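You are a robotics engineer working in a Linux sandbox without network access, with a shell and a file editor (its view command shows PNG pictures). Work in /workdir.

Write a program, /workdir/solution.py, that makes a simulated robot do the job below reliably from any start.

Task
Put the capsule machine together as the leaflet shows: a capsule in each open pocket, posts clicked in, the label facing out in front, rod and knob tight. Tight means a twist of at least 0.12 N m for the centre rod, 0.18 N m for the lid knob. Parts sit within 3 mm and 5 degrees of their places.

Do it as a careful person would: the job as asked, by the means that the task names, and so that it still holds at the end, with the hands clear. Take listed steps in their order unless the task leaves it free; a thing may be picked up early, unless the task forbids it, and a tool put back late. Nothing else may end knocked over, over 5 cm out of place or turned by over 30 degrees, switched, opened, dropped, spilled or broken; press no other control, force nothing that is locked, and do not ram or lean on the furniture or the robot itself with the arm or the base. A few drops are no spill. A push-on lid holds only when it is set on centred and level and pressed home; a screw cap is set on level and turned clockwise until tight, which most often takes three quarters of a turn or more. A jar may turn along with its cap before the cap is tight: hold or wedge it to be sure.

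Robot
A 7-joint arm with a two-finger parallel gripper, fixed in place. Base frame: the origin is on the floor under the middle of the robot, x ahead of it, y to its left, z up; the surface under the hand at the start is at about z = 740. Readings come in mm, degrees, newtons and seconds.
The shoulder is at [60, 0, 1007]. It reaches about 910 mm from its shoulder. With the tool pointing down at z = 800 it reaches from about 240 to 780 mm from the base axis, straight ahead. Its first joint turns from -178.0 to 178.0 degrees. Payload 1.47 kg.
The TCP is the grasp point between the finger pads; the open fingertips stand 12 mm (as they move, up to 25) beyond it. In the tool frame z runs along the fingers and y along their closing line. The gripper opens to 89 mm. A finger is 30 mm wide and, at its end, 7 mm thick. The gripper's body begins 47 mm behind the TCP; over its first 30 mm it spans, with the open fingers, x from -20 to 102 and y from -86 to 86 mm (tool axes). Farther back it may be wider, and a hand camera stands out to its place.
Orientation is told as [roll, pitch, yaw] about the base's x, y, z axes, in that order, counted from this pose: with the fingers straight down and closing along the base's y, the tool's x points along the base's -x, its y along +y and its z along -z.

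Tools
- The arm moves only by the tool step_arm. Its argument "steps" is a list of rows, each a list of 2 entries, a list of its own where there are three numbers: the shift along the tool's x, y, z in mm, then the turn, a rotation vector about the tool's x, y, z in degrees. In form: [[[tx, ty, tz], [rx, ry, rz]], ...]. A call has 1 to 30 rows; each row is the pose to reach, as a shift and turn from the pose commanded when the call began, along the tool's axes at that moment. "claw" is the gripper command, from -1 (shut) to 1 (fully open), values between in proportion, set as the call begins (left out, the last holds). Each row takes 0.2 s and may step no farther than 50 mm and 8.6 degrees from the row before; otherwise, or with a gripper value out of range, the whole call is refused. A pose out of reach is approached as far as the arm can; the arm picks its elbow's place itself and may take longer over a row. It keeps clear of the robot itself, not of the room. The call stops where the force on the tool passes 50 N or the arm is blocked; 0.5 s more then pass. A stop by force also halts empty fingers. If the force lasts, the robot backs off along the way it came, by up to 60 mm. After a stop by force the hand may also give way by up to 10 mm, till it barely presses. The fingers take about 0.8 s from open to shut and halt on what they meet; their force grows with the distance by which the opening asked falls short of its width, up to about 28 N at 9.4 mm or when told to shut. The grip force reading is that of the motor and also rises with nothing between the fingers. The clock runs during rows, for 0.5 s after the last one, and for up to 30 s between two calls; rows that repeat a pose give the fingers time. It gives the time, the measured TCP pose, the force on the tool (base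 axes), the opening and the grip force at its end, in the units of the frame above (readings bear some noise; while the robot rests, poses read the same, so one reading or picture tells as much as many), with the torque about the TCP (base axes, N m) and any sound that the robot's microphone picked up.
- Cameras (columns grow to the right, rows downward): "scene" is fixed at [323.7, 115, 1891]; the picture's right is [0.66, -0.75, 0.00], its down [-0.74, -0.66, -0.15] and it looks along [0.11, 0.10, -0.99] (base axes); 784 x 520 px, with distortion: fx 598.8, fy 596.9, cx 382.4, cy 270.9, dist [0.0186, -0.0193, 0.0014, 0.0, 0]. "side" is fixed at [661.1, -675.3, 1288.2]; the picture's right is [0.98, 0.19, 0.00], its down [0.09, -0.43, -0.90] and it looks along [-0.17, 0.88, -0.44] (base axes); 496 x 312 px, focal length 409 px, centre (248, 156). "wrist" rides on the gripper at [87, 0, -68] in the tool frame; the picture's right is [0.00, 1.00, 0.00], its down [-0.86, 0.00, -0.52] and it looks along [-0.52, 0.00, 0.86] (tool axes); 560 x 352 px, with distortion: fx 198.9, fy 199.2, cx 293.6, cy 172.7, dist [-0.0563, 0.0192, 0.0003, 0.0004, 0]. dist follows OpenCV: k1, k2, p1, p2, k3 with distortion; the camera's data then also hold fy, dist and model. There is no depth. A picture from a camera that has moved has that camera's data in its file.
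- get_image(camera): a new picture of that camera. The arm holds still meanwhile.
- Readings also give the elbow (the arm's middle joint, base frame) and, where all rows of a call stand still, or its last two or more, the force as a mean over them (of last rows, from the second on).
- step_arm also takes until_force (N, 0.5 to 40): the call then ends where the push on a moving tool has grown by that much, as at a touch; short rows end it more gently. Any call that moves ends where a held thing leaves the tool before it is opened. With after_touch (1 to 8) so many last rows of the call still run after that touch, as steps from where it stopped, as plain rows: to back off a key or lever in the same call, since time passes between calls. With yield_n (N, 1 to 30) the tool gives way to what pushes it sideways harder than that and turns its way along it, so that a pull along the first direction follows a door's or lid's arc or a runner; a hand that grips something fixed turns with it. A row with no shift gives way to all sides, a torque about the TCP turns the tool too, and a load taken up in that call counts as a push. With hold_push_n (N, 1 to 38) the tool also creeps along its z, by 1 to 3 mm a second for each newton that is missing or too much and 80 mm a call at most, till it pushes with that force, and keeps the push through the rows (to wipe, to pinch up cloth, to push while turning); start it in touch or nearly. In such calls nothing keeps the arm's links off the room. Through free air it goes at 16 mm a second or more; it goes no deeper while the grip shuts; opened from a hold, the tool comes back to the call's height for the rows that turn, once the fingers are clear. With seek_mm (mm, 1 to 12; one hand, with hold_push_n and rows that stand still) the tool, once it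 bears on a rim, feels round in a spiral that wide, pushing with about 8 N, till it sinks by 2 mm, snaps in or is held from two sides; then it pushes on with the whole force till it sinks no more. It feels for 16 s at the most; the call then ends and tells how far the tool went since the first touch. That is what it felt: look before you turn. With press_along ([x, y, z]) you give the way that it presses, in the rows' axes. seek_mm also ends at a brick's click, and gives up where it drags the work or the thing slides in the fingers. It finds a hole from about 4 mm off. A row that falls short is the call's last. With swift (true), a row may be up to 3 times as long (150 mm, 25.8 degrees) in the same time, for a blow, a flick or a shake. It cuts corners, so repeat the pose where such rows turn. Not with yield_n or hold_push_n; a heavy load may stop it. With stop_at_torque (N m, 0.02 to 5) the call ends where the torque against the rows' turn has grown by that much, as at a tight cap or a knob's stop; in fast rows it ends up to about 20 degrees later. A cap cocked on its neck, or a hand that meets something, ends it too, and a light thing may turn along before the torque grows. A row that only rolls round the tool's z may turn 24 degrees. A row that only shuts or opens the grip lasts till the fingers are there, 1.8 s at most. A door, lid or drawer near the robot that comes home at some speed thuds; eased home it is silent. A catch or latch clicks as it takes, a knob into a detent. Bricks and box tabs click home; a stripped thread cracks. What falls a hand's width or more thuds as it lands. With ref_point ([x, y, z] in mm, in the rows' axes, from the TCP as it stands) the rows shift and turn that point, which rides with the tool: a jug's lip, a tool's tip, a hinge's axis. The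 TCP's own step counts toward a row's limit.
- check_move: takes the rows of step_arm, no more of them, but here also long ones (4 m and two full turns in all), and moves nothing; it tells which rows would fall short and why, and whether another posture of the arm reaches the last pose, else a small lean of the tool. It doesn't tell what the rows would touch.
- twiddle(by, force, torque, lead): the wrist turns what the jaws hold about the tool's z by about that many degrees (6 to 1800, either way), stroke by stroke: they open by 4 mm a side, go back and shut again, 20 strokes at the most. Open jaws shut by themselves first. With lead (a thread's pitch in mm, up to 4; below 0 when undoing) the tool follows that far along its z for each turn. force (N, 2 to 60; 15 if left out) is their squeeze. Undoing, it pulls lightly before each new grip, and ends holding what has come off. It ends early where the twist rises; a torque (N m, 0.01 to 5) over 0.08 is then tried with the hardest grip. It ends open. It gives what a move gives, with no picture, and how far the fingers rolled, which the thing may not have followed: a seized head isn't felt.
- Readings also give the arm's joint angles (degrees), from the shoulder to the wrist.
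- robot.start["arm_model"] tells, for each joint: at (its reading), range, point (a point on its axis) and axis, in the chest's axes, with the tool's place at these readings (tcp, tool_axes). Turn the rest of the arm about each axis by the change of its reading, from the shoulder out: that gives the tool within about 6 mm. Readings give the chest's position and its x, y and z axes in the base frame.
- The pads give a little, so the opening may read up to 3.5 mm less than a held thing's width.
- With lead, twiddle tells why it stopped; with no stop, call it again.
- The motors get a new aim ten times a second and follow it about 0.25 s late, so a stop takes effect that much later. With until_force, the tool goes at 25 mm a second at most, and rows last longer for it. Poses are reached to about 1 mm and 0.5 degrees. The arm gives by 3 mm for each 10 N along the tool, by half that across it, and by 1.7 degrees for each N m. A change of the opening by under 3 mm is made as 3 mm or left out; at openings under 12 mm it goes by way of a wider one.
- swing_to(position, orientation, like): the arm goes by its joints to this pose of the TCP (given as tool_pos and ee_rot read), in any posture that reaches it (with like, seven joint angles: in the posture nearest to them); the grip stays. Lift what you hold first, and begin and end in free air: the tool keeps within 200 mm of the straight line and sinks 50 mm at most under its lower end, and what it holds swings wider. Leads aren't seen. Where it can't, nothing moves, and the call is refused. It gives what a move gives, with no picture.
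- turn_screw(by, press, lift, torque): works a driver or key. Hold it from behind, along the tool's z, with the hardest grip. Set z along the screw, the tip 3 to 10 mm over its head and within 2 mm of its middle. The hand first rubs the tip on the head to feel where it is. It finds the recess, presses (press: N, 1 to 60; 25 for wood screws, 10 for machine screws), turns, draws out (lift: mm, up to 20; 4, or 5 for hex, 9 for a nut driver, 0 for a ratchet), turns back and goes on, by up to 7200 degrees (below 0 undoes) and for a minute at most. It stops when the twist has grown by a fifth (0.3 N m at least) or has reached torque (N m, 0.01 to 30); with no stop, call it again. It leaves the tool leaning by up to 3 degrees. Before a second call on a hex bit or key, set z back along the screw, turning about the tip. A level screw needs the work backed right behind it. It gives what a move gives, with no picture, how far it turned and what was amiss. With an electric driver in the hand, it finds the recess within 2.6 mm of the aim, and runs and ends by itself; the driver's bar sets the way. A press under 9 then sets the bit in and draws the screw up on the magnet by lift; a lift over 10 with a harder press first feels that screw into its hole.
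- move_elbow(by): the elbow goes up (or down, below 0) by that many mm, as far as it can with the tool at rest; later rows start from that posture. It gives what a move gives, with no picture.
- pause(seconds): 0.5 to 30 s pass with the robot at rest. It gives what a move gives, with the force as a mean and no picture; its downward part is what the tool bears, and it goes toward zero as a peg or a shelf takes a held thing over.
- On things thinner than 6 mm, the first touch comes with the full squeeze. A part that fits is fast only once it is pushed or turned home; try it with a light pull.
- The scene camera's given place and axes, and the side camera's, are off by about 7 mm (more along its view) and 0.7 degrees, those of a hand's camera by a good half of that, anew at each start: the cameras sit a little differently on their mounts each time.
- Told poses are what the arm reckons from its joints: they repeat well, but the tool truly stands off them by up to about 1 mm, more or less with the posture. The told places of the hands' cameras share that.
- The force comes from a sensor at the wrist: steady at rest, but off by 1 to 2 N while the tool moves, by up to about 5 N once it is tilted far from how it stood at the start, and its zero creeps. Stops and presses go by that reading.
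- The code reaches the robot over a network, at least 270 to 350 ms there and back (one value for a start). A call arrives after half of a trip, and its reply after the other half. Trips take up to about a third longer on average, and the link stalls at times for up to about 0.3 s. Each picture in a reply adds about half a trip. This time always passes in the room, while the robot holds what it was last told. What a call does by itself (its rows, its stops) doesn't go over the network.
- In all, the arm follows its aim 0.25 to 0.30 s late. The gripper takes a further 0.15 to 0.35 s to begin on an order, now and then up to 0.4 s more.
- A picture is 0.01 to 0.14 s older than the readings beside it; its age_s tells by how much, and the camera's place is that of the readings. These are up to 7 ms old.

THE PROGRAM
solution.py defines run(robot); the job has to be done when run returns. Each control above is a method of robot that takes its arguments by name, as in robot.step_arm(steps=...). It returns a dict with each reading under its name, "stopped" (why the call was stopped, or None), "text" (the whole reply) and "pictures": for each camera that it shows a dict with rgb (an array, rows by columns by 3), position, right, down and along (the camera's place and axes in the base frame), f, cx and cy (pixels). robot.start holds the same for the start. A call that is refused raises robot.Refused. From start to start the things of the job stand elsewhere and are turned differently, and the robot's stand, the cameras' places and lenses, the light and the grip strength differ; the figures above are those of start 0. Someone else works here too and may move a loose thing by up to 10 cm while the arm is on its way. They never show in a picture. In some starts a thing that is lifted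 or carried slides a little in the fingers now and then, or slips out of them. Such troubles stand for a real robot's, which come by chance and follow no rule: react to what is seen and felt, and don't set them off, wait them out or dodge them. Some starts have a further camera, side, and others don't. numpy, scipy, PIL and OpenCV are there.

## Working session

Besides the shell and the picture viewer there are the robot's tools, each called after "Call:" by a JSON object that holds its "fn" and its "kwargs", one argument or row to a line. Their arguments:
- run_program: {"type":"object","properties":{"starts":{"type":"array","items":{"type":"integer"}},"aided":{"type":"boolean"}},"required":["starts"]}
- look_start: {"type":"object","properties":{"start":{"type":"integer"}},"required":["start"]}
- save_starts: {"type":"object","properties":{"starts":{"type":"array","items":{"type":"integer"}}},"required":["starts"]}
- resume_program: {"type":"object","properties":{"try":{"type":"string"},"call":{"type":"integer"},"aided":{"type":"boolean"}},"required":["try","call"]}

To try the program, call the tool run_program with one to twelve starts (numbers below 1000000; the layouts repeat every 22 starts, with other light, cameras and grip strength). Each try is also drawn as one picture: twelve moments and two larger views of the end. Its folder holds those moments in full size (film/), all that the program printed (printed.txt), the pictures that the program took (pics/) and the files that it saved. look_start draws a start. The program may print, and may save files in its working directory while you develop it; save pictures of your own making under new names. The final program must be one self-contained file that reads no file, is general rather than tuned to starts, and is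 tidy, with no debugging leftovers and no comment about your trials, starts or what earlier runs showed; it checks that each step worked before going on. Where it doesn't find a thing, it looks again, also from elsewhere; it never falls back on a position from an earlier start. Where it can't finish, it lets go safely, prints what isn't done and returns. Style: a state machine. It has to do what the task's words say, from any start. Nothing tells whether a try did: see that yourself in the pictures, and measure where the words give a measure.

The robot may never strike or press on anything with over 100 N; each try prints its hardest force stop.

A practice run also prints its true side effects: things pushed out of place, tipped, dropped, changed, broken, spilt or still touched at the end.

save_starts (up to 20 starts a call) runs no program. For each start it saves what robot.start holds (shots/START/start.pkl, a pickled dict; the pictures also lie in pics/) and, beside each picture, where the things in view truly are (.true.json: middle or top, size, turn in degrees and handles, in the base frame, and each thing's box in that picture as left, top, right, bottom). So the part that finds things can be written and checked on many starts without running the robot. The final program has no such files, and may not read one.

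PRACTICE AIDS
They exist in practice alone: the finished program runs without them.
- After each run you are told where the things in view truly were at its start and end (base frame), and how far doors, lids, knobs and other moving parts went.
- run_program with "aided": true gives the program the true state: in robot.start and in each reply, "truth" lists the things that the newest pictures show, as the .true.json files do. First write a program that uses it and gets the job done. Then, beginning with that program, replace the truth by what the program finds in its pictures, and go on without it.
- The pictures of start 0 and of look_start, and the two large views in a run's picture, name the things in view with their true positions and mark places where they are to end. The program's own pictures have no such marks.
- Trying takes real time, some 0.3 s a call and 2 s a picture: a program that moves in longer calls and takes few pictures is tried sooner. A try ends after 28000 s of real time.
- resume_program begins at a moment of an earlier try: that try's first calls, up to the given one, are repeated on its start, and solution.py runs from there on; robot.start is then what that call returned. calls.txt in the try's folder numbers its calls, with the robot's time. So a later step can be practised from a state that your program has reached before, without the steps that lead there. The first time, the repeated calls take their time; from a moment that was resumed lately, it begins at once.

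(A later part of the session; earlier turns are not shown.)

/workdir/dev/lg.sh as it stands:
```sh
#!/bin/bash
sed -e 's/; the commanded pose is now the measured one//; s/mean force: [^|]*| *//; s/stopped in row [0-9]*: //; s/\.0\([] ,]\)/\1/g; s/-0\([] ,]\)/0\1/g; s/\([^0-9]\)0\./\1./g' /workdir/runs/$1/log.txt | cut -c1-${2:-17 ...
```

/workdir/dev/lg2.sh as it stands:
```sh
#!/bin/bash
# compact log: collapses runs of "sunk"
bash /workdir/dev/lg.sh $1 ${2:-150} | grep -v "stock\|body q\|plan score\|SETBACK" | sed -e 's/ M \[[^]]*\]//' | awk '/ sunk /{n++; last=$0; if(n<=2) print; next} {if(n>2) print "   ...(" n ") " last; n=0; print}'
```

Call:
{"fn": "run_program", "kwargs": {
  "starts": [36,39,41,42,43,44,45,46,47,48,55,57],
  "aided": true
}}

```text
start 36: the program ran to its end; ended at 2398 s after 1069 calls; force stops 0; side effects: none; picture: runs/020_start36/film.png
truly, at the start (base frame, mm): machine body middle [449.0, -233.0, 790.0], turned -84.0 degrees; coin drawer middle [287.0, -181.0, 777.0], turned 178.0 degrees; coin mechanism middle [381.0, -400.0, 769.0], turned 99.0 degrees; deck plate middle [537.0, -36.0, 754.0], turned -96.0 degrees; capsule wheel middle [388.0, -37.0, 755.0], turned -103.0 degrees; brush plate middle [645.0, -392.0, 755.0], turned -79.0 degrees; toy capsule middle [253.0, -466.0, 756.0], turned -93.0 degrees; toy capsule middle [271.0, -539.0, 756.0], turned -121.0 degrees; toy capsule middle [466.0, -580.0, 756.0], turned 85.0 degrees; plain pane middle [467.0, 229.0, 797.0], turned -7.0 degrees; plain pane middle [462.0, 192.0, 797.0], turned -7.0 degrees; plain pane middle [457.0, 154.0, 797.0], turned -7.0 degrees; front pane middle [452.0, 116.0, 797.0], turned -7.0 degrees; machine lid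 middle [608.0, -546.0, 753.0], turned 177.0 degrees; corner post middle [347.0, 240.0, 806.0], turned -97.0 degrees; corner post middle [340.0, 186.0, 806.0], turned -97.0 degrees
truly, at the end (base frame, mm): machine body middle [449.0, -233.0, 790.0], turned -84.0 degrees; coin drawer middle [437.0, -203.0, 788.0], turned 96.0 degrees; coin mechanism middle [371.0, -212.0, 811.0], turned -84.0 degrees; deck plate middle [453.0, -234.0, 848.0], turned -84.0 degrees; capsule wheel middle [452.0, -234.0, 854.0], turned -84.0 degrees; brush plate middle [457.0, -272.0, 858.0], turned -84.0 degrees; toy capsule middle [448.0, -196.0, 855.0], turned -102.0 degrees; toy capsule middle [487.0, -230.0, 855.0], turned -26.0 degrees; toy capsule middle [416.0, -237.0, 855.0], turned -44.0 degrees; plain pane middle [443.0, -162.0, 889.0], turned 6.0 degrees; plain pane middle [523.0, -228.0, 889.0], turned -83.0 degrees; plain pane middle [460.0, -304.0, 889.0], turned 6.0 degrees; front pane middle [381.0, -242.0, 889.0], turned -84.0 degrees; machine lid middle [452.0, -232.0, 946.0], turned -84.0 degrees; corner post middle [347.0, 243.0, 806.0], turned -97.0 degrees; corner post middle [389.0, -311.0, 884.0], turned -173.0 degrees
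centre rod: tight at 0.19 N m
post 1: the arm was stopped on its way: 
post 1: what looked like it is something else
post 1: what looked like it is something else
post 1: the arm was stopped as it came down: 
post 1: it was put down for a new grip
post 1: it does not show in its place
post 3: it slipped out of the fingers
post 3: what looked like it is something else
post 3: what looked like it is something else
post 3: what looked like it is something else
post 3: what looked like it is something else
post 3: it was slid to where it can be gripped
post 3: what looked like it is something else
lid: it slipped out of the fingers
lid: it does not go in
lid: it does not go in
lid: it was put down for a new grip
lid knob: it slipped out of the fingers
lid knob: it was slid to where it can be gripped
lid knob: it was slid to where it can be gripped
lid knob: it was slid to where it can be gripped
lid knob: it was slid to where it can be gripped
lid knob: it was slid to where it can be gripped
lid knob: it was slid to where it can be gripped
The capsule machine is assembled.
END calls 1069 clock 2398 cpu 259

start 39: the program ran to its end; ended at 1661 s after 710 calls; force stops 0; side effects: none; picture: runs/020_start39/film.png
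truly, at the start (base frame, mm): machine body middle [491.0, -165.0, 790.0], turned -71.0 degrees; coin drawer middle [453.0, -368.0, 777.0], turned 8.0 degrees; coin mechanism middle [331.0, -186.0, 769.0], turned 47.0 degrees; deck plate middle [608.0, 55.0, 754.0], turned -92.0 degrees; capsule wheel middle [374.0, 49.0, 755.0], turned -116.0 degrees; brush plate middle [660.0, -175.0, 755.0], turned -7.0 degrees; toy capsule middle [372.0, -367.0, 756.0], turned -84.0 degrees; toy capsule middle [424.0, -528.0, 756.0], turned -53.0 degrees; toy capsule middle [321.0, -438.0, 756.0], turned -105.0 degrees; plain pane middle [593.0, 282.0, 797.0], turned 1.0 degrees; plain pane middle [594.0, 244.0, 797.0], turned 1.0 degrees; plain pane middle [594.0, 206.0, 797.0], turned 1.0 degrees; front pane middle [595.0, 168.0, 797.0], turned 1.0 degrees; machine lid middle [720.0, -501.0, 753.0], turned -158.0 degrees; corner post middle [473.0, 276.0, 806.0], turned -89.0 degrees; corner post middle [474.0, 221.0, 806.0], turned -89.0 degrees
truly, at the end (base frame, mm): machine body middle [492.0, -156.0, 790.0], turned -74.0 degrees; coin drawer middle [475.0, -128.0, 788.0], turned -74.0 degrees; coin mechanism middle [411.0, -148.0, 811.0], turned -75.0 degrees; deck plate middle [494.0, -155.0, 848.0], turned -75.0 degrees; capsule wheel middle [494.0, -155.0, 854.0], turned -74.0 degrees; brush plate middle [504.0, -191.0, 858.0], turned -75.0 degrees; toy capsule middle [527.0, -146.0, 855.0], turned 5.0 degrees; toy capsule middle [483.0, -120.0, 855.0], turned -67.0 degrees; toy capsule middle [459.0, -165.0, 855.0], turned -59.0 degrees; plain pane middle [595.0, 154.0, 797.0], turned 1.0 degrees; plain pane middle [563.0, -135.0, 889.0], turned -74.0 degrees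; plain pane middle [513.0, -224.0, 889.0], turned 16.0 degrees; front pane middle [426.0, -175.0, 889.0], turned -74.0 degrees; machine lid middle [495.0, -156.0, 946.0], turned -74.0 degrees; corner post middle [583.0, -204.0, 884.0], turned -74.0 degrees; corner post middle [446.0, -243.0, 884.0], turned -164.0 degrees
deck plate: it slipped out of the fingers
centre rod: tight at 0.20 N m
plain pane 3: it does not go in
plain pane 3: it does not go in
plain pane 3: it slipped out of the fingers
plain pane 3: the fingers shut to 6.0 mm instead of 3 mm
plain pane 3: what looked like it is something else
plain pane 3: what looked like it is something else
plain pane 3: what looked like it is something else
lid knob: tight at 0.27 N m
The capsule machine is assembled.
END calls 710 clock 1660 cpu 122

start 41: the program ran to its end; ended at 2302 s after 894 calls; force stops 0; side effects: toy capsule1 on the floor; picture: runs/020_start41/film.png
truly, at the start (base frame, mm): machine body middle [558.0, 334.0, 790.0], turned -45.0 degrees; coin drawer middle [767.0, -140.0, 777.0], turned -144.0 degrees; coin mechanism middle [577.0, 132.0, 769.0], turned -48.0 degrees; deck plate middle [464.0, 524.0, 754.0], turned 37.0 degrees; capsule wheel middle [357.0, 382.0, 755.0], turned -41.0 degrees; brush plate middle [675.0, 230.0, 766.0], turned -88.0 degrees; toy capsule middle [549.0, 26.0, 756.0], turned -142.0 degrees; toy capsule middle [718.0, -63.0, 756.0], turned -36.0 degrees; toy capsule middle [681.0, 65.0, 756.0], turned -43.0 degrees; plain pane middle [303.0, 672.0, 797.0], turned 44.0 degrees; plain pane middle [329.0, 645.0, 797.0], turned 44.0 degrees; plain pane middle [356.0, 618.0, 797.0], turned 44.0 degrees; front pane middle [383.0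, 590.0, 797.0], turned 44.0 degrees; machine lid middle [805.0, 146.0, 753.0], turned 136.0 degrees; corner post middle [220.0, 585.0, 806.0], turned -46.0 degrees; corner post middle [259.0, 545.0, 806.0], turned -46.0 degrees
truly, at the end (base frame, mm): machine body middle [558.0, 334.0, 790.0], turned -45.0 degrees; coin drawer middle [528.0, 350.0, 788.0], turned -45.0 degrees; coin mechanism middle [484.0, 301.0, 811.0], turned -45.0 degrees; deck plate middle [560.0, 337.0, 848.0], turned -45.0 degrees; capsule wheel middle [560.0, 337.0, 854.0], turned -45.0 degrees; toy capsule middle [534.0, 312.0, 855.0], turned -112.0 degrees; toy capsule middle [505.0, -663.0, 16.0], turned -68.0 degrees; toy capsule middle [585.0, 364.0, 855.0], turned 2.0 degrees; plain pane middle [296.0, 678.0, 797.0], turned 45.0 degrees; plain pane middle [306.0, 658.0, 804.0], turned 44.0 degrees; plain pane middle [611.0, 286.0, 889.0], turned 45.0 degrees; front pane middle [509.0, 286.0, 889.0], turned -45.0 degrees; machine lid middle [560.0, 335.0, 946.0], turned 135.0 degrees; corner post middle [219.0, 507.0, 806.0], turned 45.0 degrees; corner post middle [560.0, 235.0, 884.0], turned -45.0 degrees; corner post middle [559.0, 436.0, 884.0], turned -45.0 degrees
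capsule 2: it slipped out of the fingers
capsule 2: it does not show anywhere
capsule 2: it does not show anywhere
capsule 2: it does not show anywhere
capsule 2: what looked like it is something else
capsule 2: it does not show anywhere
capsule 2: it does not show anywhere
centre rod: tight at 0.20 N m
post 3: it slipped out of the fingers
post 3: it slipped out of the fingers
post 3: it was put down for a new grip
post 3: it was put down for a new grip
post 3: what looked like it is something else
post 3: what looked like it is something else
post 3: what looked like it is something else
front pane: it does not show in its place
plain pane 2: it slipped out of the fingers
plain pane 2: what looked like it is something else
plain pane 2: what looked like it is something else
plain pane 2: what looked like it is something else
plain pane 2: what looked like it is something else
plain pane 2: what looked like it is something else
plain pane 2: it does not show anywhere
plain pane 3: the fingers ran into something
plain pane 3: what looked like it is something else
plain pane 3: what looked like it is something else
plain pane 3: what looked like it is something else
lid knob: tight at 0.31 N m
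The capsule machine is assembled.
END calls 894 clock 2302 cpu 354

start 42: the program ran to its end; ended at 2173 s after 853 calls; force stops 0; side effects: none; picture: runs/020_start42/film.png
truly, at the start (base frame, mm): machine body middle [550.0, -193.0, 790.0], turned -94.0 degrees; coin drawer middle [430.0, -402.0, 777.0], turned 1.0 degrees; coin mechanism middle [320.0, -286.0, 769.0], turned 129.0 degrees; deck plate middle [580.0, -2.0, 754.0], turned -104.0 degrees; capsule wheel middle [371.0, -59.0, 755.0], turned 165.0 degrees; brush plate middle [533.0, -324.0, 758.0], turned 83.0 degrees; toy capsule middle [329.0, -530.0, 756.0], turned 39.0 degrees; toy capsule middle [316.0, -591.0, 756.0], turned -113.0 degrees; toy capsule middle [509.0, -495.0, 756.0], turned -85.0 degrees; plain pane middle [560.0, 235.0, 797.0], turned 0.0 degrees; plain pane middle [561.0, 197.0, 797.0], turned 0.0 degrees; plain pane middle [561.0, 159.0, 797.0], turned 0.0 degrees; front pane middle [561.0, 121.0, 797.0], turned 0.0 degrees; machine lid middle [703.0, -537.0, 753.0], turned -45.0 degrees; corner post middle [440.0, 230.0, 806.0], turned -90.0 degrees; corner post middle [441.0, 175.0, 806.0], turned -90.0 degrees
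truly, at the end (base frame, mm): machine body middle [552.0, -193.0, 790.0], turned -94.0 degrees; coin drawer middle [545.0, -161.0, 788.0], turned -94.0 degrees; coin mechanism middle [479.0, -159.0, 811.0], turned -94.0 degrees; deck plate middle [555.0, -194.0, 848.0], turned -94.0 degrees; capsule wheel middle [556.0, -194.0, 854.0], turned 176.0 degrees; brush plate middle [554.0, -232.0, 858.0], turned -94.0 degrees; toy capsule middle [559.0, -158.0, 855.0], turned 7.0 degrees; toy capsule middle [521.0, -193.0, 855.0], turned -87.0 degrees; toy capsule middle [594.0, -196.0, 855.0], turned -18.0 degrees; plain pane middle [559.0, -122.0, 889.0], turned -4.0 degrees; plain pane middle [626.0, -197.0, 889.0], turned -94.0 degrees; plain pane middle [561.0, 152.0, 797.0], turned -1.0 degrees; front pane middle [562.0, 124.0, 797.0], turned -1.0 degrees; machine lid middle [555.0, -194.0, 946.0], turned -94.0 degrees; corner post middle [621.0, -269.0, 884.0], turned -94.0 degrees; corner post middle [479.0, -259.0, 884.0], turned -94.0 degrees
coin mechanism: what looked like it is something else
coin mechanism: what looked like it is something else
coin mechanism: what looked like it is something else
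capsule 1: it slipped out of the fingers
centre rod: it does not go in
centre rod: tight at 0.19 N m
post 3: it slipped out of the fingers
post 4: it slipped out of the fingers
front pane: it slipped out of the fingers
front pane: it does not show anywhere
front pane: it was slid to where it can be gripped
front pane: it was slid to where it can be gripped
front pane: what looked like it is something else
front pane: what looked like it is something else
front pane: it was slid to where it can be gripped
plain pane 1: the fingers ran into something
plain pane 1: the fingers ran into something
plain pane 1: what looked like it is something else
plain pane 1: what looked like it is something else
plain pane 1: the fingers ran into something
plain pane 1: the fingers ran into something
plain pane 1: what looked like it is something else
lid knob: tight at 0.26 N m
The capsule machine is assembled.
END calls 853 clock 2172 cpu 312

start 43: the program ran to its end; ended at 2589 s after 1112 calls; force stops 1, the hardest at 53 N; side effects: none; picture: runs/020_start43/film.png
truly, at the start (base frame, mm): machine body middle [543.0, -178.0, 790.0], turned -77.0 degrees; coin drawer middle [342.0, -259.0, 777.0], turned 79.0 degrees; coin mechanism middle [319.0, -132.0, 769.0], turned -108.0 degrees; deck plate middle [544.0, 14.0, 754.0], turned 22.0 degrees; capsule wheel middle [316.0, 13.0, 755.0], turned -69.0 degrees; brush plate middle [538.0, -338.0, 767.0], turned -76.0 degrees; toy capsule middle [356.0, -401.0, 756.0], turned -66.0 degrees; toy capsule middle [308.0, -556.0, 756.0], turned -109.0 degrees; toy capsule middle [401.0, -521.0, 756.0], turned -39.0 degrees; plain pane middle [556.0, 248.0, 797.0], turned -3.0 degrees; plain pane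 middle [554.0, 210.0, 797.0], turned -3.0 degrees; plain pane middle [552.0, 172.0, 797.0], turned -3.0 degrees; front pane middle [550.0, 134.0, 797.0], turned -3.0 degrees; machine lid middle [662.0, -524.0, 753.0], turned -137.0 degrees; corner post middle [436.0, 249.0, 806.0], turned -93.0 degrees; corner post middle [433.0, 194.0, 806.0], turned -93.0 degrees
truly, at the end (base frame, mm): machine body middle [543.0, -178.0, 790.0], turned -77.0 degrees; coin drawer middle [527.0, -149.0, 788.0], turned 103.0 degrees; coin mechanism middle [463.0, -166.0, 811.0], turned -77.0 degrees; deck plate middle [546.0, -178.0, 848.0], turned -77.0 degrees; capsule wheel middle [546.0, -178.0, 854.0], turned -77.0 degrees; brush plate middle [555.0, -215.0, 858.0], turned -77.0 degrees; toy capsule middle [511.0, -185.0, 855.0], turned 160.0 degrees; toy capsule middle [538.0, -143.0, 855.0], turned -126.0 degrees; toy capsule middle [582.0, -169.0, 855.0], turned 48.0 degrees; plain pane middle [530.0, -108.0, 889.0], turned 13.0 degrees; plain pane middle [551.0, 182.0, 797.0], turned -4.0 degrees; plain pane middle [550.0, 153.0, 797.0], turned -4.0 degrees; front pane middle [532.0, 444.0, 741.0], turned -3.0 degrees; machine lid middle [546.0, -177.0, 946.0], turned -77.0 degrees; corner post middle [631.0, -230.0, 884.0], turned -77.0 degrees; corner post middle [493.0, -262.0, 884.0], turned -77.0 degrees
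capsule 3: it slipped out of the fingers
centre rod: tight at 0.21 N m
post 4: it slipped out of the fingers
post 4: what looked like it is something else
post 4: what looked like it is something else
post 4: what looked like it is something else
post 4: what looked like it is something else
post 4: what looked like it is something else
post 4: it was slid to where it can be gripped
front pane: it slipped out of the fingers
front pane: the fingers ran into something
front pane: what looked like it is something else
front pane: it does not go in
front pane: it does not go in
front pane: it does not go in
front pane: it does not go in
front pane: it was put down for a new grip
plain pane 1: the fingers ran into something
plain pane 1: there is no way to grip it
plain pane 1: there is no way to grip it
plain pane 1: there is no way to grip it
plain pane 1: there is no way to grip it
plain pane 1: there is no way to grip it
plain pane 1: there is no way to grip it
plain pane 2: the fingers ran into something
plain pane 2: what looked like it is something else
plain pane 2: what looked like it is something else
plain pane 2: what looked like it is something else
plain pane 2: what looked like it is something else
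plain pane 2: what looked like it is something else
plain pane 2: the arm was stopped on its way: stopped in row 3: the force on the tool passed its limit at 53 N
lid knob: tight at 0.27 N m
The capsule machine is assembled.
END calls 1112 clock 2589 cpu 294

start 44: the program ran to its end; ended at 1440 s after 594 calls; force stops 0; side effects: none; picture: runs/020_start44/film.png
truly, at the start (base frame, mm): machine body middle [489.0, 265.0, 790.0], turned -46.0 degrees; coin drawer middle [418.0, 113.0, 777.0], turned -134.0 degrees; coin mechanism middle [554.0, 130.0, 769.0], turned 107.0 degrees; deck plate middle [431.0, 445.0, 754.0], turned 127.0 degrees; capsule wheel middle [272.0, 309.0, 755.0], turned 154.0 degrees; brush plate middle [670.0, 223.0, 761.0], turned 80.0 degrees; toy capsule middle [510.0, 22.0, 756.0], turned -26.0 degrees; toy capsule middle [765.0, -35.0, 756.0], turned -6.0 degrees; toy capsule middle [615.0, -36.0, 756.0], turned -30.0 degrees; plain pane middle [273.0, 640.0, 797.0], turned 40.0 degrees; plain pane middle [297.0, 611.0, 797.0], turned 40.0 degrees; plain pane middle [322.0, 581.0, 797.0], turned 40.0 degrees; front pane middle [346.0, 552.0, 797.0], turned 40.0 degrees; machine lid middle [862.0, 98.0, 753.0], turned -176.0 degrees; corner post middle [184.0, 559.0, 806.0], turned -50.0 degrees; corner post middle [219.0, 517.0, 806.0], turned -50.0 degrees
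truly, at the end (base frame, mm): machine body middle [489.0, 265.0, 790.0], turned -46.0 degrees; coin drawer middle [461.0, 282.0, 788.0], turned 134.0 degrees; coin mechanism middle [413.0, 235.0, 811.0], turned -47.0 degrees; deck plate middle [490.0, 267.0, 848.0], turned -47.0 degrees; capsule wheel middle [490.0, 267.0, 854.0], turned 133.0 degrees; brush plate middle [516.0, 240.0, 858.0], turned -47.0 degrees; toy capsule middle [464.0, 293.0, 855.0], turned -76.0 degrees; toy capsule middle [514.0, 291.0, 855.0], turned -116.0 degrees; toy capsule middle [463.0, 242.0, 855.0], turned -21.0 degrees; plain pane middle [445.0, 321.0, 889.0], turned 44.0 degrees; plain pane middle [543.0, 315.0, 889.0], turned -46.0 degrees; plain pane middle [540.0, 216.0, 889.0], turned 44.0 degrees; front pane middle [439.0, 218.0, 889.0], turned -46.0 degrees; machine lid middle [491.0, 269.0, 946.0], turned -46.0 degrees; corner post middle [592.0, 265.0, 884.0], turned -47.0 degrees; corner post middle [489.0, 167.0, 884.0], turned -47.0 degrees
deck plate: it does not go in
centre rod: tight at 0.16 N m
post 4: it is not where it was seen
post 4: what looked like it is something else
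post 4: what looked like it is something else
post 4: there is no way to grip it
post 4: it does not show anywhere
post 4: it does not show anywhere
post 4: it does not show anywhere
lid knob: tight at 0.33 N m
The capsule machine is assembled.
END calls 594 clock 1440 cpu 123

start 45: the program ran to its end; ended at 1219 s after 488 calls; force stops 0; side effects: none; picture: runs/020_start45/film.png
truly, at the start (base frame, mm): machine body middle [513.0, 302.0, 790.0], turned -139.0 degrees; coin drawer middle [407.0, 143.0, 777.0], turned -94.0 degrees; coin mechanism middle [599.0, 41.0, 769.0], turned -41.0 degrees; deck plate middle [398.0, 473.0, 754.0], turned -67.0 degrees; capsule wheel middle [303.0, 275.0, 755.0], turned -43.0 degrees; brush plate middle [666.0, 181.0, 763.0], turned -113.0 degrees; toy capsule middle [568.0, -29.0, 756.0], turned -46.0 degrees; toy capsule middle [693.0, -64.0, 756.0], turned 109.0 degrees; toy capsule middle [644.0, -22.0, 756.0], turned -75.0 degrees; plain pane middle [220.0, 649.0, 797.0], turned 51.0 degrees; plain pane middle [250.0, 625.0, 797.0], turned 51.0 degrees; plain pane middle [279.0, 601.0, 797.0], turned 51.0 degrees; front pane middle [309.0, 577.0, 797.0], turned 51.0 degrees; machine lid middle [839.0, 103.0, 753.0], turned 145.0 degrees; corner post middle [148.0, 553.0, 806.0], turned -39.0 degrees; corner post middle [190.0, 519.0, 806.0], turned -39.0 degrees
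truly, at the end (base frame, mm): machine body middle [513.0, 302.0, 790.0], turned -139.0 degrees; coin drawer middle [530.0, 331.0, 788.0], turned -139.0 degrees; coin mechanism middle [485.0, 379.0, 811.0], turned -139.0 degrees; deck plate middle [514.0, 299.0, 848.0], turned -139.0 degrees; capsule wheel middle [514.0, 299.0, 854.0], turned -49.0 degrees; toy capsule middle [541.0, 323.0, 855.0], turned -3.0 degrees; toy capsule middle [537.0, 273.0, 855.0], turned 89.0 degrees; toy capsule middle [490.0, 327.0, 855.0], turned 27.0 degrees; plain pane middle [569.0, 346.0, 889.0], turned -49.0 degrees; plain pane middle [560.0, 246.0, 889.0], turned 41.0 degrees; plain pane middle [460.0, 254.0, 889.0], turned -49.0 degrees; front pane middle [468.0, 355.0, 889.0], turned -139.0 degrees; machine lid middle [514.0, 301.0, 946.0], turned 131.0 degrees; corner post middle [507.0, 200.0, 884.0], turned -49.0 degrees; corner post middle [414.0, 307.0, 884.0], turned -49.0 degrees; corner post middle [614.0, 293.0, 884.0], turned -49.0 degrees
centre rod: tight at 0.18 N m
lid knob: tight at 0.30 N m
The capsule machine is assembled.
END calls 488 clock 1219 cpu 49

start 46: the program ran to its end; ended at 1384 s after 590 calls; force stops 0; side effects: none; picture: runs/020_start46/film.png
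truly, at the start (base frame, mm): machine body middle [577.0, 207.0, 790.0], turned 20.0 degrees; coin drawer middle [444.0, 101.0, 777.0], turned 22.0 degrees; coin mechanism middle [710.0, -182.0, 769.0], turned -154.0 degrees; deck plate middle [500.0, 404.0, 754.0], turned -39.0 degrees; capsule wheel middle [329.0, 242.0, 755.0], turned -46.0 degrees; brush plate middle [732.0, 277.0, 755.0], turned 60.0 degrees; toy capsule middle [678.0, -13.0, 756.0], turned -53.0 degrees; toy capsule middle [797.0, -121.0, 756.0], turned 58.0 degrees; toy capsule middle [626.0, -71.0, 756.0], turned -41.0 degrees; plain pane middle [251.0, 528.0, 797.0], turned 58.0 degrees; plain pane middle [283.0, 508.0, 797.0], turned 58.0 degrees; plain pane middle [316.0, 488.0, 797.0], turned 58.0 degrees; front pane middle [348.0, 468.0, 797.0], turned 58.0 degrees; machine lid middle [829.0, 31.0, 753.0], turned 136.0 degrees; corner post middle [192.0, 423.0, 806.0], turned -32.0 degrees; corner post middle [238.0, 394.0, 806.0], turned -32.0 degrees
truly, at the end (base frame, mm): machine body middle [577.0, 207.0, 790.0], turned 20.0 degrees; coin drawer middle [551.0, 187.0, 788.0], turned 20.0 degrees; coin mechanism middle [576.0, 125.0, 811.0], turned 21.0 degrees; deck plate middle [575.0, 210.0, 848.0], turned 20.0 degrees; capsule wheel middle [575.0, 210.0, 854.0], turned -70.0 degrees; brush plate middle [611.0, 223.0, 858.0], turned 20.0 degrees; toy capsule middle [562.0, 244.0, 855.0], turned -95.0 degrees; toy capsule middle [589.0, 175.0, 855.0], turned 3.0 degrees; toy capsule middle [543.0, 197.0, 855.0], turned -20.0 degrees; plain pane middle [510.0, 184.0, 889.0], turned 111.0 degrees; plain pane middle [552.0, 276.0, 889.0], turned 20.0 degrees; plain pane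 middle [643.0, 234.0, 890.0], turned 111.0 degrees; front pane middle [601.0, 143.0, 889.0], turned 20.0 degrees; machine lid middle [577.0, 211.0, 946.0], turned -160.0 degrees; corner post middle [618.0, 301.0, 884.0], turned -69.0 degrees; corner post middle [667.0, 168.0, 884.0], turned -69.0 degrees
centre rod: tight at 0.19 N m
lid: it does not go in
lid: it does not go in
lid: it was put down for a new grip
lid knob: tight at 0.30 N m
The capsule machine is assembled.
END calls 590 clock 1384 cpu 56

start 47: the program ran to its end; ended at 1535 s after 753 calls; force stops 0; side effects: none; picture: runs/020_start47/film.png
truly, at the start (base frame, mm): machine body middle [493.0, 281.0, 790.0], turned -45.0 degrees; coin drawer middle [596.0, 131.0, 777.0], turned -124.0 degrees; coin mechanism middle [444.0, 112.0, 769.0], turned 21.0 degrees; deck plate middle [332.0, 402.0, 754.0], turned -31.0 degrees; capsule wheel middle [350.0, 192.0, 755.0], turned 53.0 degrees; brush plate middle [712.0, 301.0, 758.0], turned -163.0 degrees; toy capsule middle [602.0, -66.0, 756.0], turned -71.0 degrees; toy capsule middle [784.0, -12.0, 756.0], turned 16.0 degrees; toy capsule middle [690.0, -18.0, 756.0], turned 37.0 degrees; plain pane middle [238.0, 626.0, 797.0], turned 43.0 degrees; plain pane middle [264.0, 598.0, 797.0], turned 43.0 degrees; plain pane middle [290.0, 571.0, 797.0], turned 43.0 degrees; front pane middle [316.0, 543.0, 797.0], turned 43.0 degrees; machine lid middle [831.0, 169.0, 753.0], turned -128.0 degrees; corner post middle [154.0, 541.0, 806.0], turned -47.0 degrees; corner post middle [191.0, 501.0, 806.0], turned -47.0 degrees
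truly, at the end (base frame, mm): machine body middle [493.0, 281.0, 790.0], turned -45.0 degrees; coin drawer middle [465.0, 297.0, 788.0], turned 135.0 degrees; coin mechanism middle [419.0, 249.0, 811.0], turned -45.0 degrees; deck plate middle [496.0, 283.0, 848.0], turned -45.0 degrees; capsule wheel middle [496.0, 282.0, 854.0], turned -135.0 degrees; brush plate middle [522.0, 256.0, 858.0], turned -45.0 degrees; toy capsule middle [470.0, 256.0, 855.0], turned -38.0 degrees; toy capsule middle [470.0, 308.0, 855.0], turned -1.0 degrees; toy capsule middle [521.0, 308.0, 855.0], turned 95.0 degrees; plain pane middle [445.0, 333.0, 889.0], turned 45.0 degrees; plain pane middle [545.0, 333.0, 889.0], turned -45.0 degrees; plain pane middle [546.0, 233.0, 889.0], turned 45.0 degrees; front pane middle [446.0, 232.0, 889.0], turned -45.0 degrees; machine lid middle [670.0, -104.0, 753.0], turned -88.0 degrees; corner post middle [596.0, 283.0, 884.0], turned -45.0 degrees; corner post middle [495.0, 183.0, 884.0], turned -46.0 degrees
centre rod: tight at 0.18 N m
lid: it does not go in
lid: it does not go in
lid: it was put down for a new grip
lid: it does not go in
lid: it does not go in
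lid: it was put down for a new grip
lid: it does not go in
lid: it was put down for a new grip
Not done: lid, lid knob
END calls 753 clock 1534 cpu 65

start 48: the program ran to its end; ended at 1211 s after 488 calls; force stops 0; side effects: none; picture: runs/020_start48/film.png
truly, at the start (base frame, mm): machine body middle [396.0, -97.0, 790.0], turned -172.0 degrees; coin drawer middle [356.0, -253.0, 777.0], turned 145.0 degrees; coin mechanism middle [412.0, -349.0, 769.0], turned -109.0 degrees; deck plate middle [586.0, 28.0, 754.0], turned -89.0 degrees; capsule wheel middle [412.0, 96.0, 755.0], turned -93.0 degrees; brush plate middle [577.0, -264.0, 758.0], turned -69.0 degrees; toy capsule middle [343.0, -398.0, 756.0], turned -112.0 degrees; toy capsule middle [432.0, -498.0, 756.0], turned -104.0 degrees; toy capsule middle [500.0, -431.0, 756.0], turned -152.0 degrees; plain pane middle [555.0, 328.0, 797.0], turned 2.0 degrees; plain pane middle [556.0, 290.0, 797.0], turned 2.0 degrees; plain pane middle [558.0, 252.0, 797.0], turned 2.0 degrees; front pane middle [559.0, 214.0, 797.0], turned 2.0 degrees; machine lid middle [691.0, -483.0, 753.0], turned -45.0 degrees; corner post middle [435.0, 319.0, 806.0], turned -88.0 degrees; corner post middle [437.0, 264.0, 806.0], turned -88.0 degrees
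truly, at the end (base frame, mm): machine body middle [396.0, -97.0, 790.0], turned -172.0 degrees; coin drawer middle [427.0, -84.0, 788.0], turned -172.0 degrees; coin mechanism middle [416.0, -19.0, 811.0], turned -172.0 degrees; deck plate middle [396.0, -100.0, 848.0], turned -172.0 degrees; capsule wheel middle [396.0, -100.0, 854.0], turned -82.0 degrees; brush plate middle [358.0, -106.0, 858.0], turned -172.0 degrees; toy capsule middle [431.0, -96.0, 855.0], turned -44.0 degrees; toy capsule middle [401.0, -136.0, 855.0], turned -97.0 degrees; toy capsule middle [391.0, -65.0, 855.0], turned -39.0 degrees; plain pane middle [466.0, -89.0, 889.0], turned -82.0 degrees; plain pane middle [405.0, -170.0, 889.0], turned 8.0 degrees; plain pane middle [326.0, -109.0, 889.0], turned -82.0 degrees; front pane middle [386.0, -29.0, 889.0], turned -172.0 degrees; machine lid middle [397.0, -101.0, 946.0], turned 97.0 degrees; corner post middle [335.0, -180.0, 884.0], turned -82.0 degrees; corner post middle [316.0, -39.0, 884.0], turned -82.0 degrees
centre rod: tight at 0.18 N m
lid knob: tight at 0.28 N m
The capsule machine is assembled.
END calls 488 clock 1211 cpu 51

start 55: the program ran to its end; ended at 1613 s after 631 calls; force stops 0; side effects: none; picture: runs/020_start55/film.png
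truly, at the start (base frame, mm): machine body middle [548.0, 325.0, 790.0], turned -139.0 degrees; coin drawer middle [784.0, 290.0, 777.0], turned 46.0 degrees; coin mechanism middle [474.0, 171.0, 769.0], turned 30.0 degrees; deck plate middle [499.0, 536.0, 754.0], turned -46.0 degrees; capsule wheel middle [385.0, 228.0, 755.0], turned -134.0 degrees; brush plate middle [547.0, 100.0, 755.0], turned -51.0 degrees; toy capsule middle [651.0, 89.0, 756.0], turned -48.0 degrees; toy capsule middle [729.0, 128.0, 756.0], turned -7.0 degrees; toy capsule middle [613.0, -20.0, 756.0], turned -48.0 degrees; plain pane middle [219.0, 628.0, 797.0], turned 60.0 degrees; plain pane middle [252.0, 609.0, 797.0], turned 60.0 degrees; plain pane middle [284.0, 590.0, 797.0], turned 60.0 degrees; front pane middle [317.0, 570.0, 797.0], turned 60.0 degrees; machine lid middle [911.0, 143.0, 753.0], turned -39.0 degrees; corner post middle [162.0, 522.0, 806.0], turned -30.0 degrees; corner post middle [209.0, 494.0, 806.0], turned -30.0 degrees
truly, at the end (base frame, mm): machine body middle [548.0, 324.0, 790.0], turned -139.0 degrees; coin drawer middle [566.0, 354.0, 788.0], turned 41.0 degrees; coin mechanism middle [521.0, 402.0, 811.0], turned -139.0 degrees; deck plate middle [550.0, 323.0, 848.0], turned -139.0 degrees; capsule wheel middle [549.0, 323.0, 854.0], turned -49.0 degrees; brush plate middle [521.0, 298.0, 858.0], turned -139.0 degrees; toy capsule middle [573.0, 296.0, 855.0], turned -97.0 degrees; toy capsule middle [578.0, 347.0, 855.0], turned 20.0 degrees; toy capsule middle [527.0, 350.0, 855.0], turned 69.0 degrees; plain pane middle [596.0, 270.0, 889.0], turned 41.0 degrees; plain pane middle [496.0, 277.0, 890.0], turned -49.0 degrees; plain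 pane middle [316.0, 568.0, 797.0], turned 60.0 degrees; front pane middle [503.0, 376.0, 890.0], turned 41.0 degrees; machine lid middle [549.0, 324.0, 946.0], turned 41.0 degrees; corner post middle [542.0, 222.0, 884.0], turned -49.0 degrees; corner post middle [449.0, 330.0, 884.0], turned -49.0 degrees
centre rod: tight at 0.25 N m
front pane: it was put down for a new grip
front pane: what looked like it is something else
plain pane 3: it is not where it was seen
plain pane 3: what looked like it is something else
plain pane 3: what looked like it is something else
plain pane 3: there is no way to grip it
plain pane 3: there is no way to grip it
plain pane 3: there is no way to grip it
plain pane 3: there is no way to grip it
lid knob: tight at 0.30 N m
The capsule machine is assembled.
END calls 631 clock 1613 cpu 162

start 57: the program ran to its end; ended at 1380 s after 552 calls; force stops 0; side effects: none; picture: runs/020_start57/film.png
truly, at the start (base frame, mm): machine body middle [500.0, -149.0, 790.0], turned -176.0 degrees; coin drawer middle [304.0, -182.0, 777.0], turned 76.0 degrees; coin mechanism middle [381.0, -282.0, 769.0], turned 9.0 degrees; deck plate middle [561.0, 28.0, 754.0], turned -95.0 degrees; capsule wheel middle [364.0, 21.0, 755.0], turned -98.0 degrees; brush plate middle [566.0, -265.0, 755.0], turned -95.0 degrees; toy capsule middle [266.0, -439.0, 756.0], turned -174.0 degrees; toy capsule middle [389.0, -516.0, 756.0], turned -87.0 degrees; toy capsule middle [296.0, -378.0, 756.0], turned -85.0 degrees; plain pane middle [540.0, 285.0, 797.0], turned 13.0 degrees; plain pane middle [549.0, 248.0, 797.0], turned 13.0 degrees; plain pane middle [557.0, 211.0, 797.0], turned 13.0 degrees; front pane middle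 [565.0, 174.0, 797.0], turned 13.0 degrees; machine lid middle [549.0, -588.0, 753.0], turned -169.0 degrees; corner post middle [424.0, 255.0, 806.0], turned -77.0 degrees; corner post middle [436.0, 201.0, 806.0], turned -77.0 degrees
truly, at the end (base frame, mm): machine body middle [500.0, -149.0, 790.0], turned -176.0 degrees; coin drawer middle [531.0, -138.0, 788.0], turned -176.0 degrees; coin mechanism middle [525.0, -72.0, 811.0], turned -176.0 degrees; deck plate middle [499.0, -152.0, 848.0], turned -176.0 degrees; capsule wheel middle [500.0, -152.0, 854.0], turned -86.0 degrees; brush plate middle [462.0, -154.0, 858.0], turned -176.0 degrees; toy capsule middle [502.0, -188.0, 855.0], turned 179.0 degrees; toy capsule middle [536.0, -150.0, 855.0], turned -23.0 degrees; toy capsule middle [498.0, -117.0, 855.0], turned 39.0 degrees; plain pane middle [571.0, -148.0, 889.0], turned -86.0 degrees; plain pane middle [506.0, -223.0, 889.0], turned 4.0 degrees; plain pane middle [430.0, -156.0, 889.0], turned -86.0 degrees; front pane middle [494.0, -82.0, 889.0], turned -176.0 degrees; machine lid middle [501.0, -152.0, 946.0], turned -176.0 degrees; corner post middle [434.0, -228.0, 884.0], turned -86.0 degrees; corner post middle [424.0, -86.0, 884.0], turned -86.0 degrees
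capsule 1: the fingers shut to 0.0 mm instead of 29.5 mm
centre rod: tight at 0.17 N m
lid knob: it does not go in
lid knob: tight at 0.33 N m
The capsule machine is assembled.
END calls 552 clock 1380 cpu 52
```

```bash
cd /workdir; sec(){ bash dev/lg2.sh $1 150 | awk -v a="=== $2" 'index($0,a){f=1;print;next} /===/{f=0} f'; }; for s in 47 46; do sec 020_start$s "lid" | head -24; done; for s in 39 41 42 43 44 45 48 55 57; do echo $s; sec 020_start$s "lid" | head -7 | grep -v "==="; done
```

```text
425@964 === lid
429@972 close q .97 change [1 .8 0 / 0 0 0] at [830.9 168.5 740 / 0 0 141.6]
433@981 grip w 38.9 F [-.3, -1.1, -.4] miss [.  .2 .5]
438@992 inhand q .81 [.1 0 -.1 / .1 -.4 .2] slid q .70 [.2 0 -.4 / .1 -.1 .2] w 38.9
441@1001 sunk [.2 .1 6.8 / -.1 .1 -.1] F [-.2, -.8, -.1]
443@1004 sunk [.9 .2 7 / 0 0 -.1] F [-.5, -1.3, -2.5]
   ...(13) 465@1038 sunk [-.4 -.2 7.5 / -.4 .2 .3] F [-1.5, -1.7, -2.3]
lid: it does not go in
467@1039 inhand q .25 [.4 -.2 -.1 / 0 -.8 0] slid q .24 [.1 -.2 .6 / 0 0 0] w 38.0
470@1046 sunk [-.3 -1 30.2 / 0 -.4 .1] F [-.1, -.8, -2.3]
472@1051 sunk [1.3 .3 6.8 / -.1 0 .1] F [-.2, -.9, .1]
   ...(25) 519@1123 sunk [-.3 -.4 7.3 / -.3 -.1 .3] F [-1, -1.1, -2.1]
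lid: it does not go in
523@1133 inhand q .37 [.5 0 .5 / 0 .2 0] slid q .36 [.1 .1 1.3 / 0 0 0] w 38.0
525@1139 sunk [-1.9 -.1 -.3 / -.1 0 -.1] F [.4, -.3, -1.1]
lid: it was put down for a new grip
542@1168 search .99 [697.4 20.7 740 / 0 0 -174.2]
542@1168 confirm .99 [697.4 20.8 740 / 0 0 -174.1]
544@1174 close q .97 change [.2 -.1 0 / 0 0 0] at [697.5 20.9 740 / 0 0 95.8]
548@1182 grip w 38.4 F [-.6, -.2, -.4] miss [ .1 -.2 -.3]
553@1191 inhand q .80 [.2 -.1 -.3 / -.1 -.4 .3] slid q .71 [.3 -.2 -.4 / -.1 -.1 .4] w 38.4
556@1200 sunk [-.4 .5 3.4 / .1 .2 -.8] F [-.7, .2, -.7]
558@1203 sunk [-.6 .4 6.4 / -.2 .5 -.4] F [-.1, -2.8, -3.1]
   ...(25) 605@1275 sunk [-.2 -.4 10.3 / -.1 -.2 .2] F [-1.5, -.5, -1.9]
415@971 === lid
419@980 close q .97 change [1.6 0 0 / 0 0 0] at [829.3 30.7 740 / 0 0 136.1]
423@988 grip w 39.5 F [.4, -.5, -.5] miss [ .3 -.1  .3]
428@998 inhand q .85 [.2 .2 -.1 / .1 -.1 .2] slid q .78 [.3 .2 -.1 / .1 0 .2] w 39.5
431@1006 sunk [-.8 .1 29.9 / .1 .5 -.3] F [.5, -.9, -2.8]
433@1010 sunk [1.1 .9 6.2 / 0 .1 -.4] F [2.1, -1.4, -2.8]
   ...(13) 455@1046 sunk [-.5 1.6 3.3 / .3 -.1 -.4] F [.3, -1.2, -2.6]
lid: it does not go in
457@1048 inhand q .48 [0 0 .6 / 0 -1.1 .1] slid q .45 [.1 .1 1.2 / 0 0 -.1] w 39.2
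460@1058 sunk [-.4 .4 5.8 / .2 .1 -.3] F [1.2, -2.2, -1.7]
462@1061 sunk [1 .4 6.7 / .2 .1 .2] F [1.4, -2.1, -3.4]
   ...(25) 508@1136 sunk [-.7 0 6.5 / 0 0 -.1] F [.4, -1.1, -2.5]
lid: it does not go in
512@1145 inhand q .26 [-.5 -.3 -.1 / 0 -.2 0] slid q .26 [.4 -.1 -7.7 / 0 0 0] w 38.1
514@1152 sunk [-.5 .1 -.7 / 0 0 .2] F [.5, -1.1, -.1]
lid: it was put down for a new grip
530@1179 search .97 [700.8 -123.5 740 / 0 0 8.9]
530@1179 confirm .98 [700.5 -123.5 740 / 0 0 -171.1]
532@1186 close q .98 change [0 -.2 0 / 0 0 -.1] at [700.8 -123.5 740 / 0 0 98.8]
536@1194 grip w 39.9 F [.3, -.4, .2] miss [ .2 -.8  .1]
541@1204 inhand q .82 [.4 .1 .1 / .1 0 -.2] slid q .76 [.4 .1 .1 / .1 0 -.2] w 39.9
543@1213 sunk [-1.4 -.3 .4 / 0 .2 .1] F [1.3, -1.6, -3.1]
547@1218 placed q .93 [.9 -1.9 0 / 0 0 .1]
547@1218 === lid knob
39
657@1466 close q 1.00 change [.4 -.3 0 / 0 0 .2] at [719.8 -501 740 / 0 0 112.5]
661@1475 grip w 38.4 F [.2, 1.3, -.2] miss [.5 .  .3]
666@1487 inhand q .88 [.2 -.1 -.4 / -.1 -.1 -.2] slid q .77 [.2 -.2 -.5 / -.1 0 -.2] w 38.4
668@1496 sunk [-.2 .2 -.2 / .1 0 0] F [.3, 1.2, -.6]
672@1501 placed q .98 [.5 .2 0 / 0 0 -.1]
41
844@2114 close q .97 change [-.2 .1 0 / 0 0 .2] at [804.1 146.4 740 / 0 0 136.5]
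848@2122 grip w 39.6 F [-.8, 1.2, 1.6] miss [ .3 -.3 -.8]
853@2132 inhand q .82 [-.1 -.2 -.4 / 0 -.3 0] slid q .72 [0 -.3 -.5 / 0 0 0] w 39.6
855@2141 sunk [-.3 .1 -.2 / .2 -.1 -.1] F [-.6, 1, 0]
859@2147 placed q .92 [.4 .3 0 / 0 0 -.1]
42
801@1977 close q .99 change [.8 .2 0 / 0 0 .1] at [703.5 -536.7 740 / 0 0 135.1]
807@1990 grip w 38 F [-.9, -.9, -.5] miss [-1.1 -.2  .9]
812@2001 inhand q .58 [.1 -.2 -.5 / -.1 -1.1 0] slid q .72 [.2 -.1 -2.7 / 0 0 -.1] w 38.0
814@2010 sunk [-.2 -.4 .5 / -.1 -.2 .1] F [-.6, -.8, -.1]
818@2016 placed q .95 [.3 .5 0 / 0 0 .2]
43
1053@2383 close q .99 change [-.3 -.2 0 / 0 0 .1] at [662.6 -523.3 740 / 0 0 133.1]
1057@2391 grip w 40 F [.9, -.7, -1.3] miss [ .   .2 -. ]
1062@2403 inhand q .84 [-.7 .2 .4 / .1 .2 .1] slid q .73 [-.6 .1 .6 / 0 0 .1] w 40.0
1064@2411 sunk [.2 -.2 .5 / .1 .1 .1] F [.8, -.4, -1]
1068@2416 placed q .97 [-.6 -.5 0 / 0 0 0]
44
520@1216 close q 1.00 change [-.4 1 0 / 0 0 0] at [861.9 97.8 740 / 0 0 94.3]
524@1224 grip w 40 F [-.2, .3, -.1] miss [ .1 -.4 -.2]
529@1236 inhand q .71 [.6 -.1 -.4 / -.1 -.3 0] slid q .64 [.6 0 -.7 / -.2 0 .1] w 40.0
532@1244 sunk [-.2 .1 30.7 / .2 .4 0] F [-.8, -.3, -.4]
535@1248 sunk [1.9 .3 30 / .3 0 .1] F [-1.3, -.6, -1.1]
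   ...(6) 546@1266 sunk [2.8 -.4 -.1 / .3 -.3 .2] F [-.4, 0, -1.9]
45
427@1014 close q .96 change [.1 .1 0 / 0 0 0] at [838.9 102.6 740 / 0 0 145.4]
431@1022 grip w 39.7 F [1.7, .9, .8] miss [-.  -.2  . ]
436@1033 inhand q .75 [-1 0 0 / .1 -.3 -.4] slid q .61 [-.7 0 -.3 / .2 0 -.3] w 39.7
438@1041 sunk [.8 -.8 .1 / .1 -.1 .1] F [1.2, .4, 1.1]
442@1046 placed q .98 [-.3 -1.4 0 / 0 0 .1]
48
425@1008 close q .97 change [-.6 .4 0 / 0 0 -.2] at [691.1 -481.9 740 / 0 0 135]
429@1017 grip w 38 F [-.2, -.6, .3] miss [-.1 -.2  .3]
434@1029 inhand q .85 [.1 -.3 .9 / -.1 .2 0] slid q .78 [0 -.3 1 / -.1 0 -.1] w 38.0
436@1037 sunk [-.3 -.4 .7 / -.1 -.1 -.1] F [-.5, -.2, -1.7]
440@1042 placed q .95 [-.6 -.3 0 / 0 0 .2]
55
578@1419 close q .99 change [-.3 2 0 / 0 0 -.1] at [910.3 142.9 740 / 0 0 141.4]
582@1427 grip w 39.6 F [-1.2, -.9, -.2] miss [.3 .8 .3]
587@1439 inhand q .86 [.5 -.2 -1 / -.2 -.2 .1] slid q .80 [.4 -.2 -1.2 / -.3 0 .2] w 39.6
589@1447 sunk [-.4 .8 -.1 / .1 0 .1] F [-1.1, .4, -.3]
593@1452 placed q .99 [-1.1 .2 0 / 0 0 .1]
57
456@1110 close q .98 change [.4 .5 0 / 0 0 0] at [549.6 -588.6 740 / 0 0 101.4]
460@1118 grip w 39.6 F [-.1, .8, .8] miss [-.5  .1  .4]
465@1130 inhand q .84 [.7 -.1 .2 / 0 -.3 .1] slid q .72 [.8 -.1 0 / 0 -.1 .1] w 39.6
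468@1137 sunk [.3 -.4 30.7 / -.4 .1 .1] F [-.2, .2, -1]
470@1142 sunk [.9 .3 3.3 / .1 0 -.2] F [.4, .7, -1.1]
474@1147 placed q .52 [-.2 -.3 0 / 0 0 .8]
```

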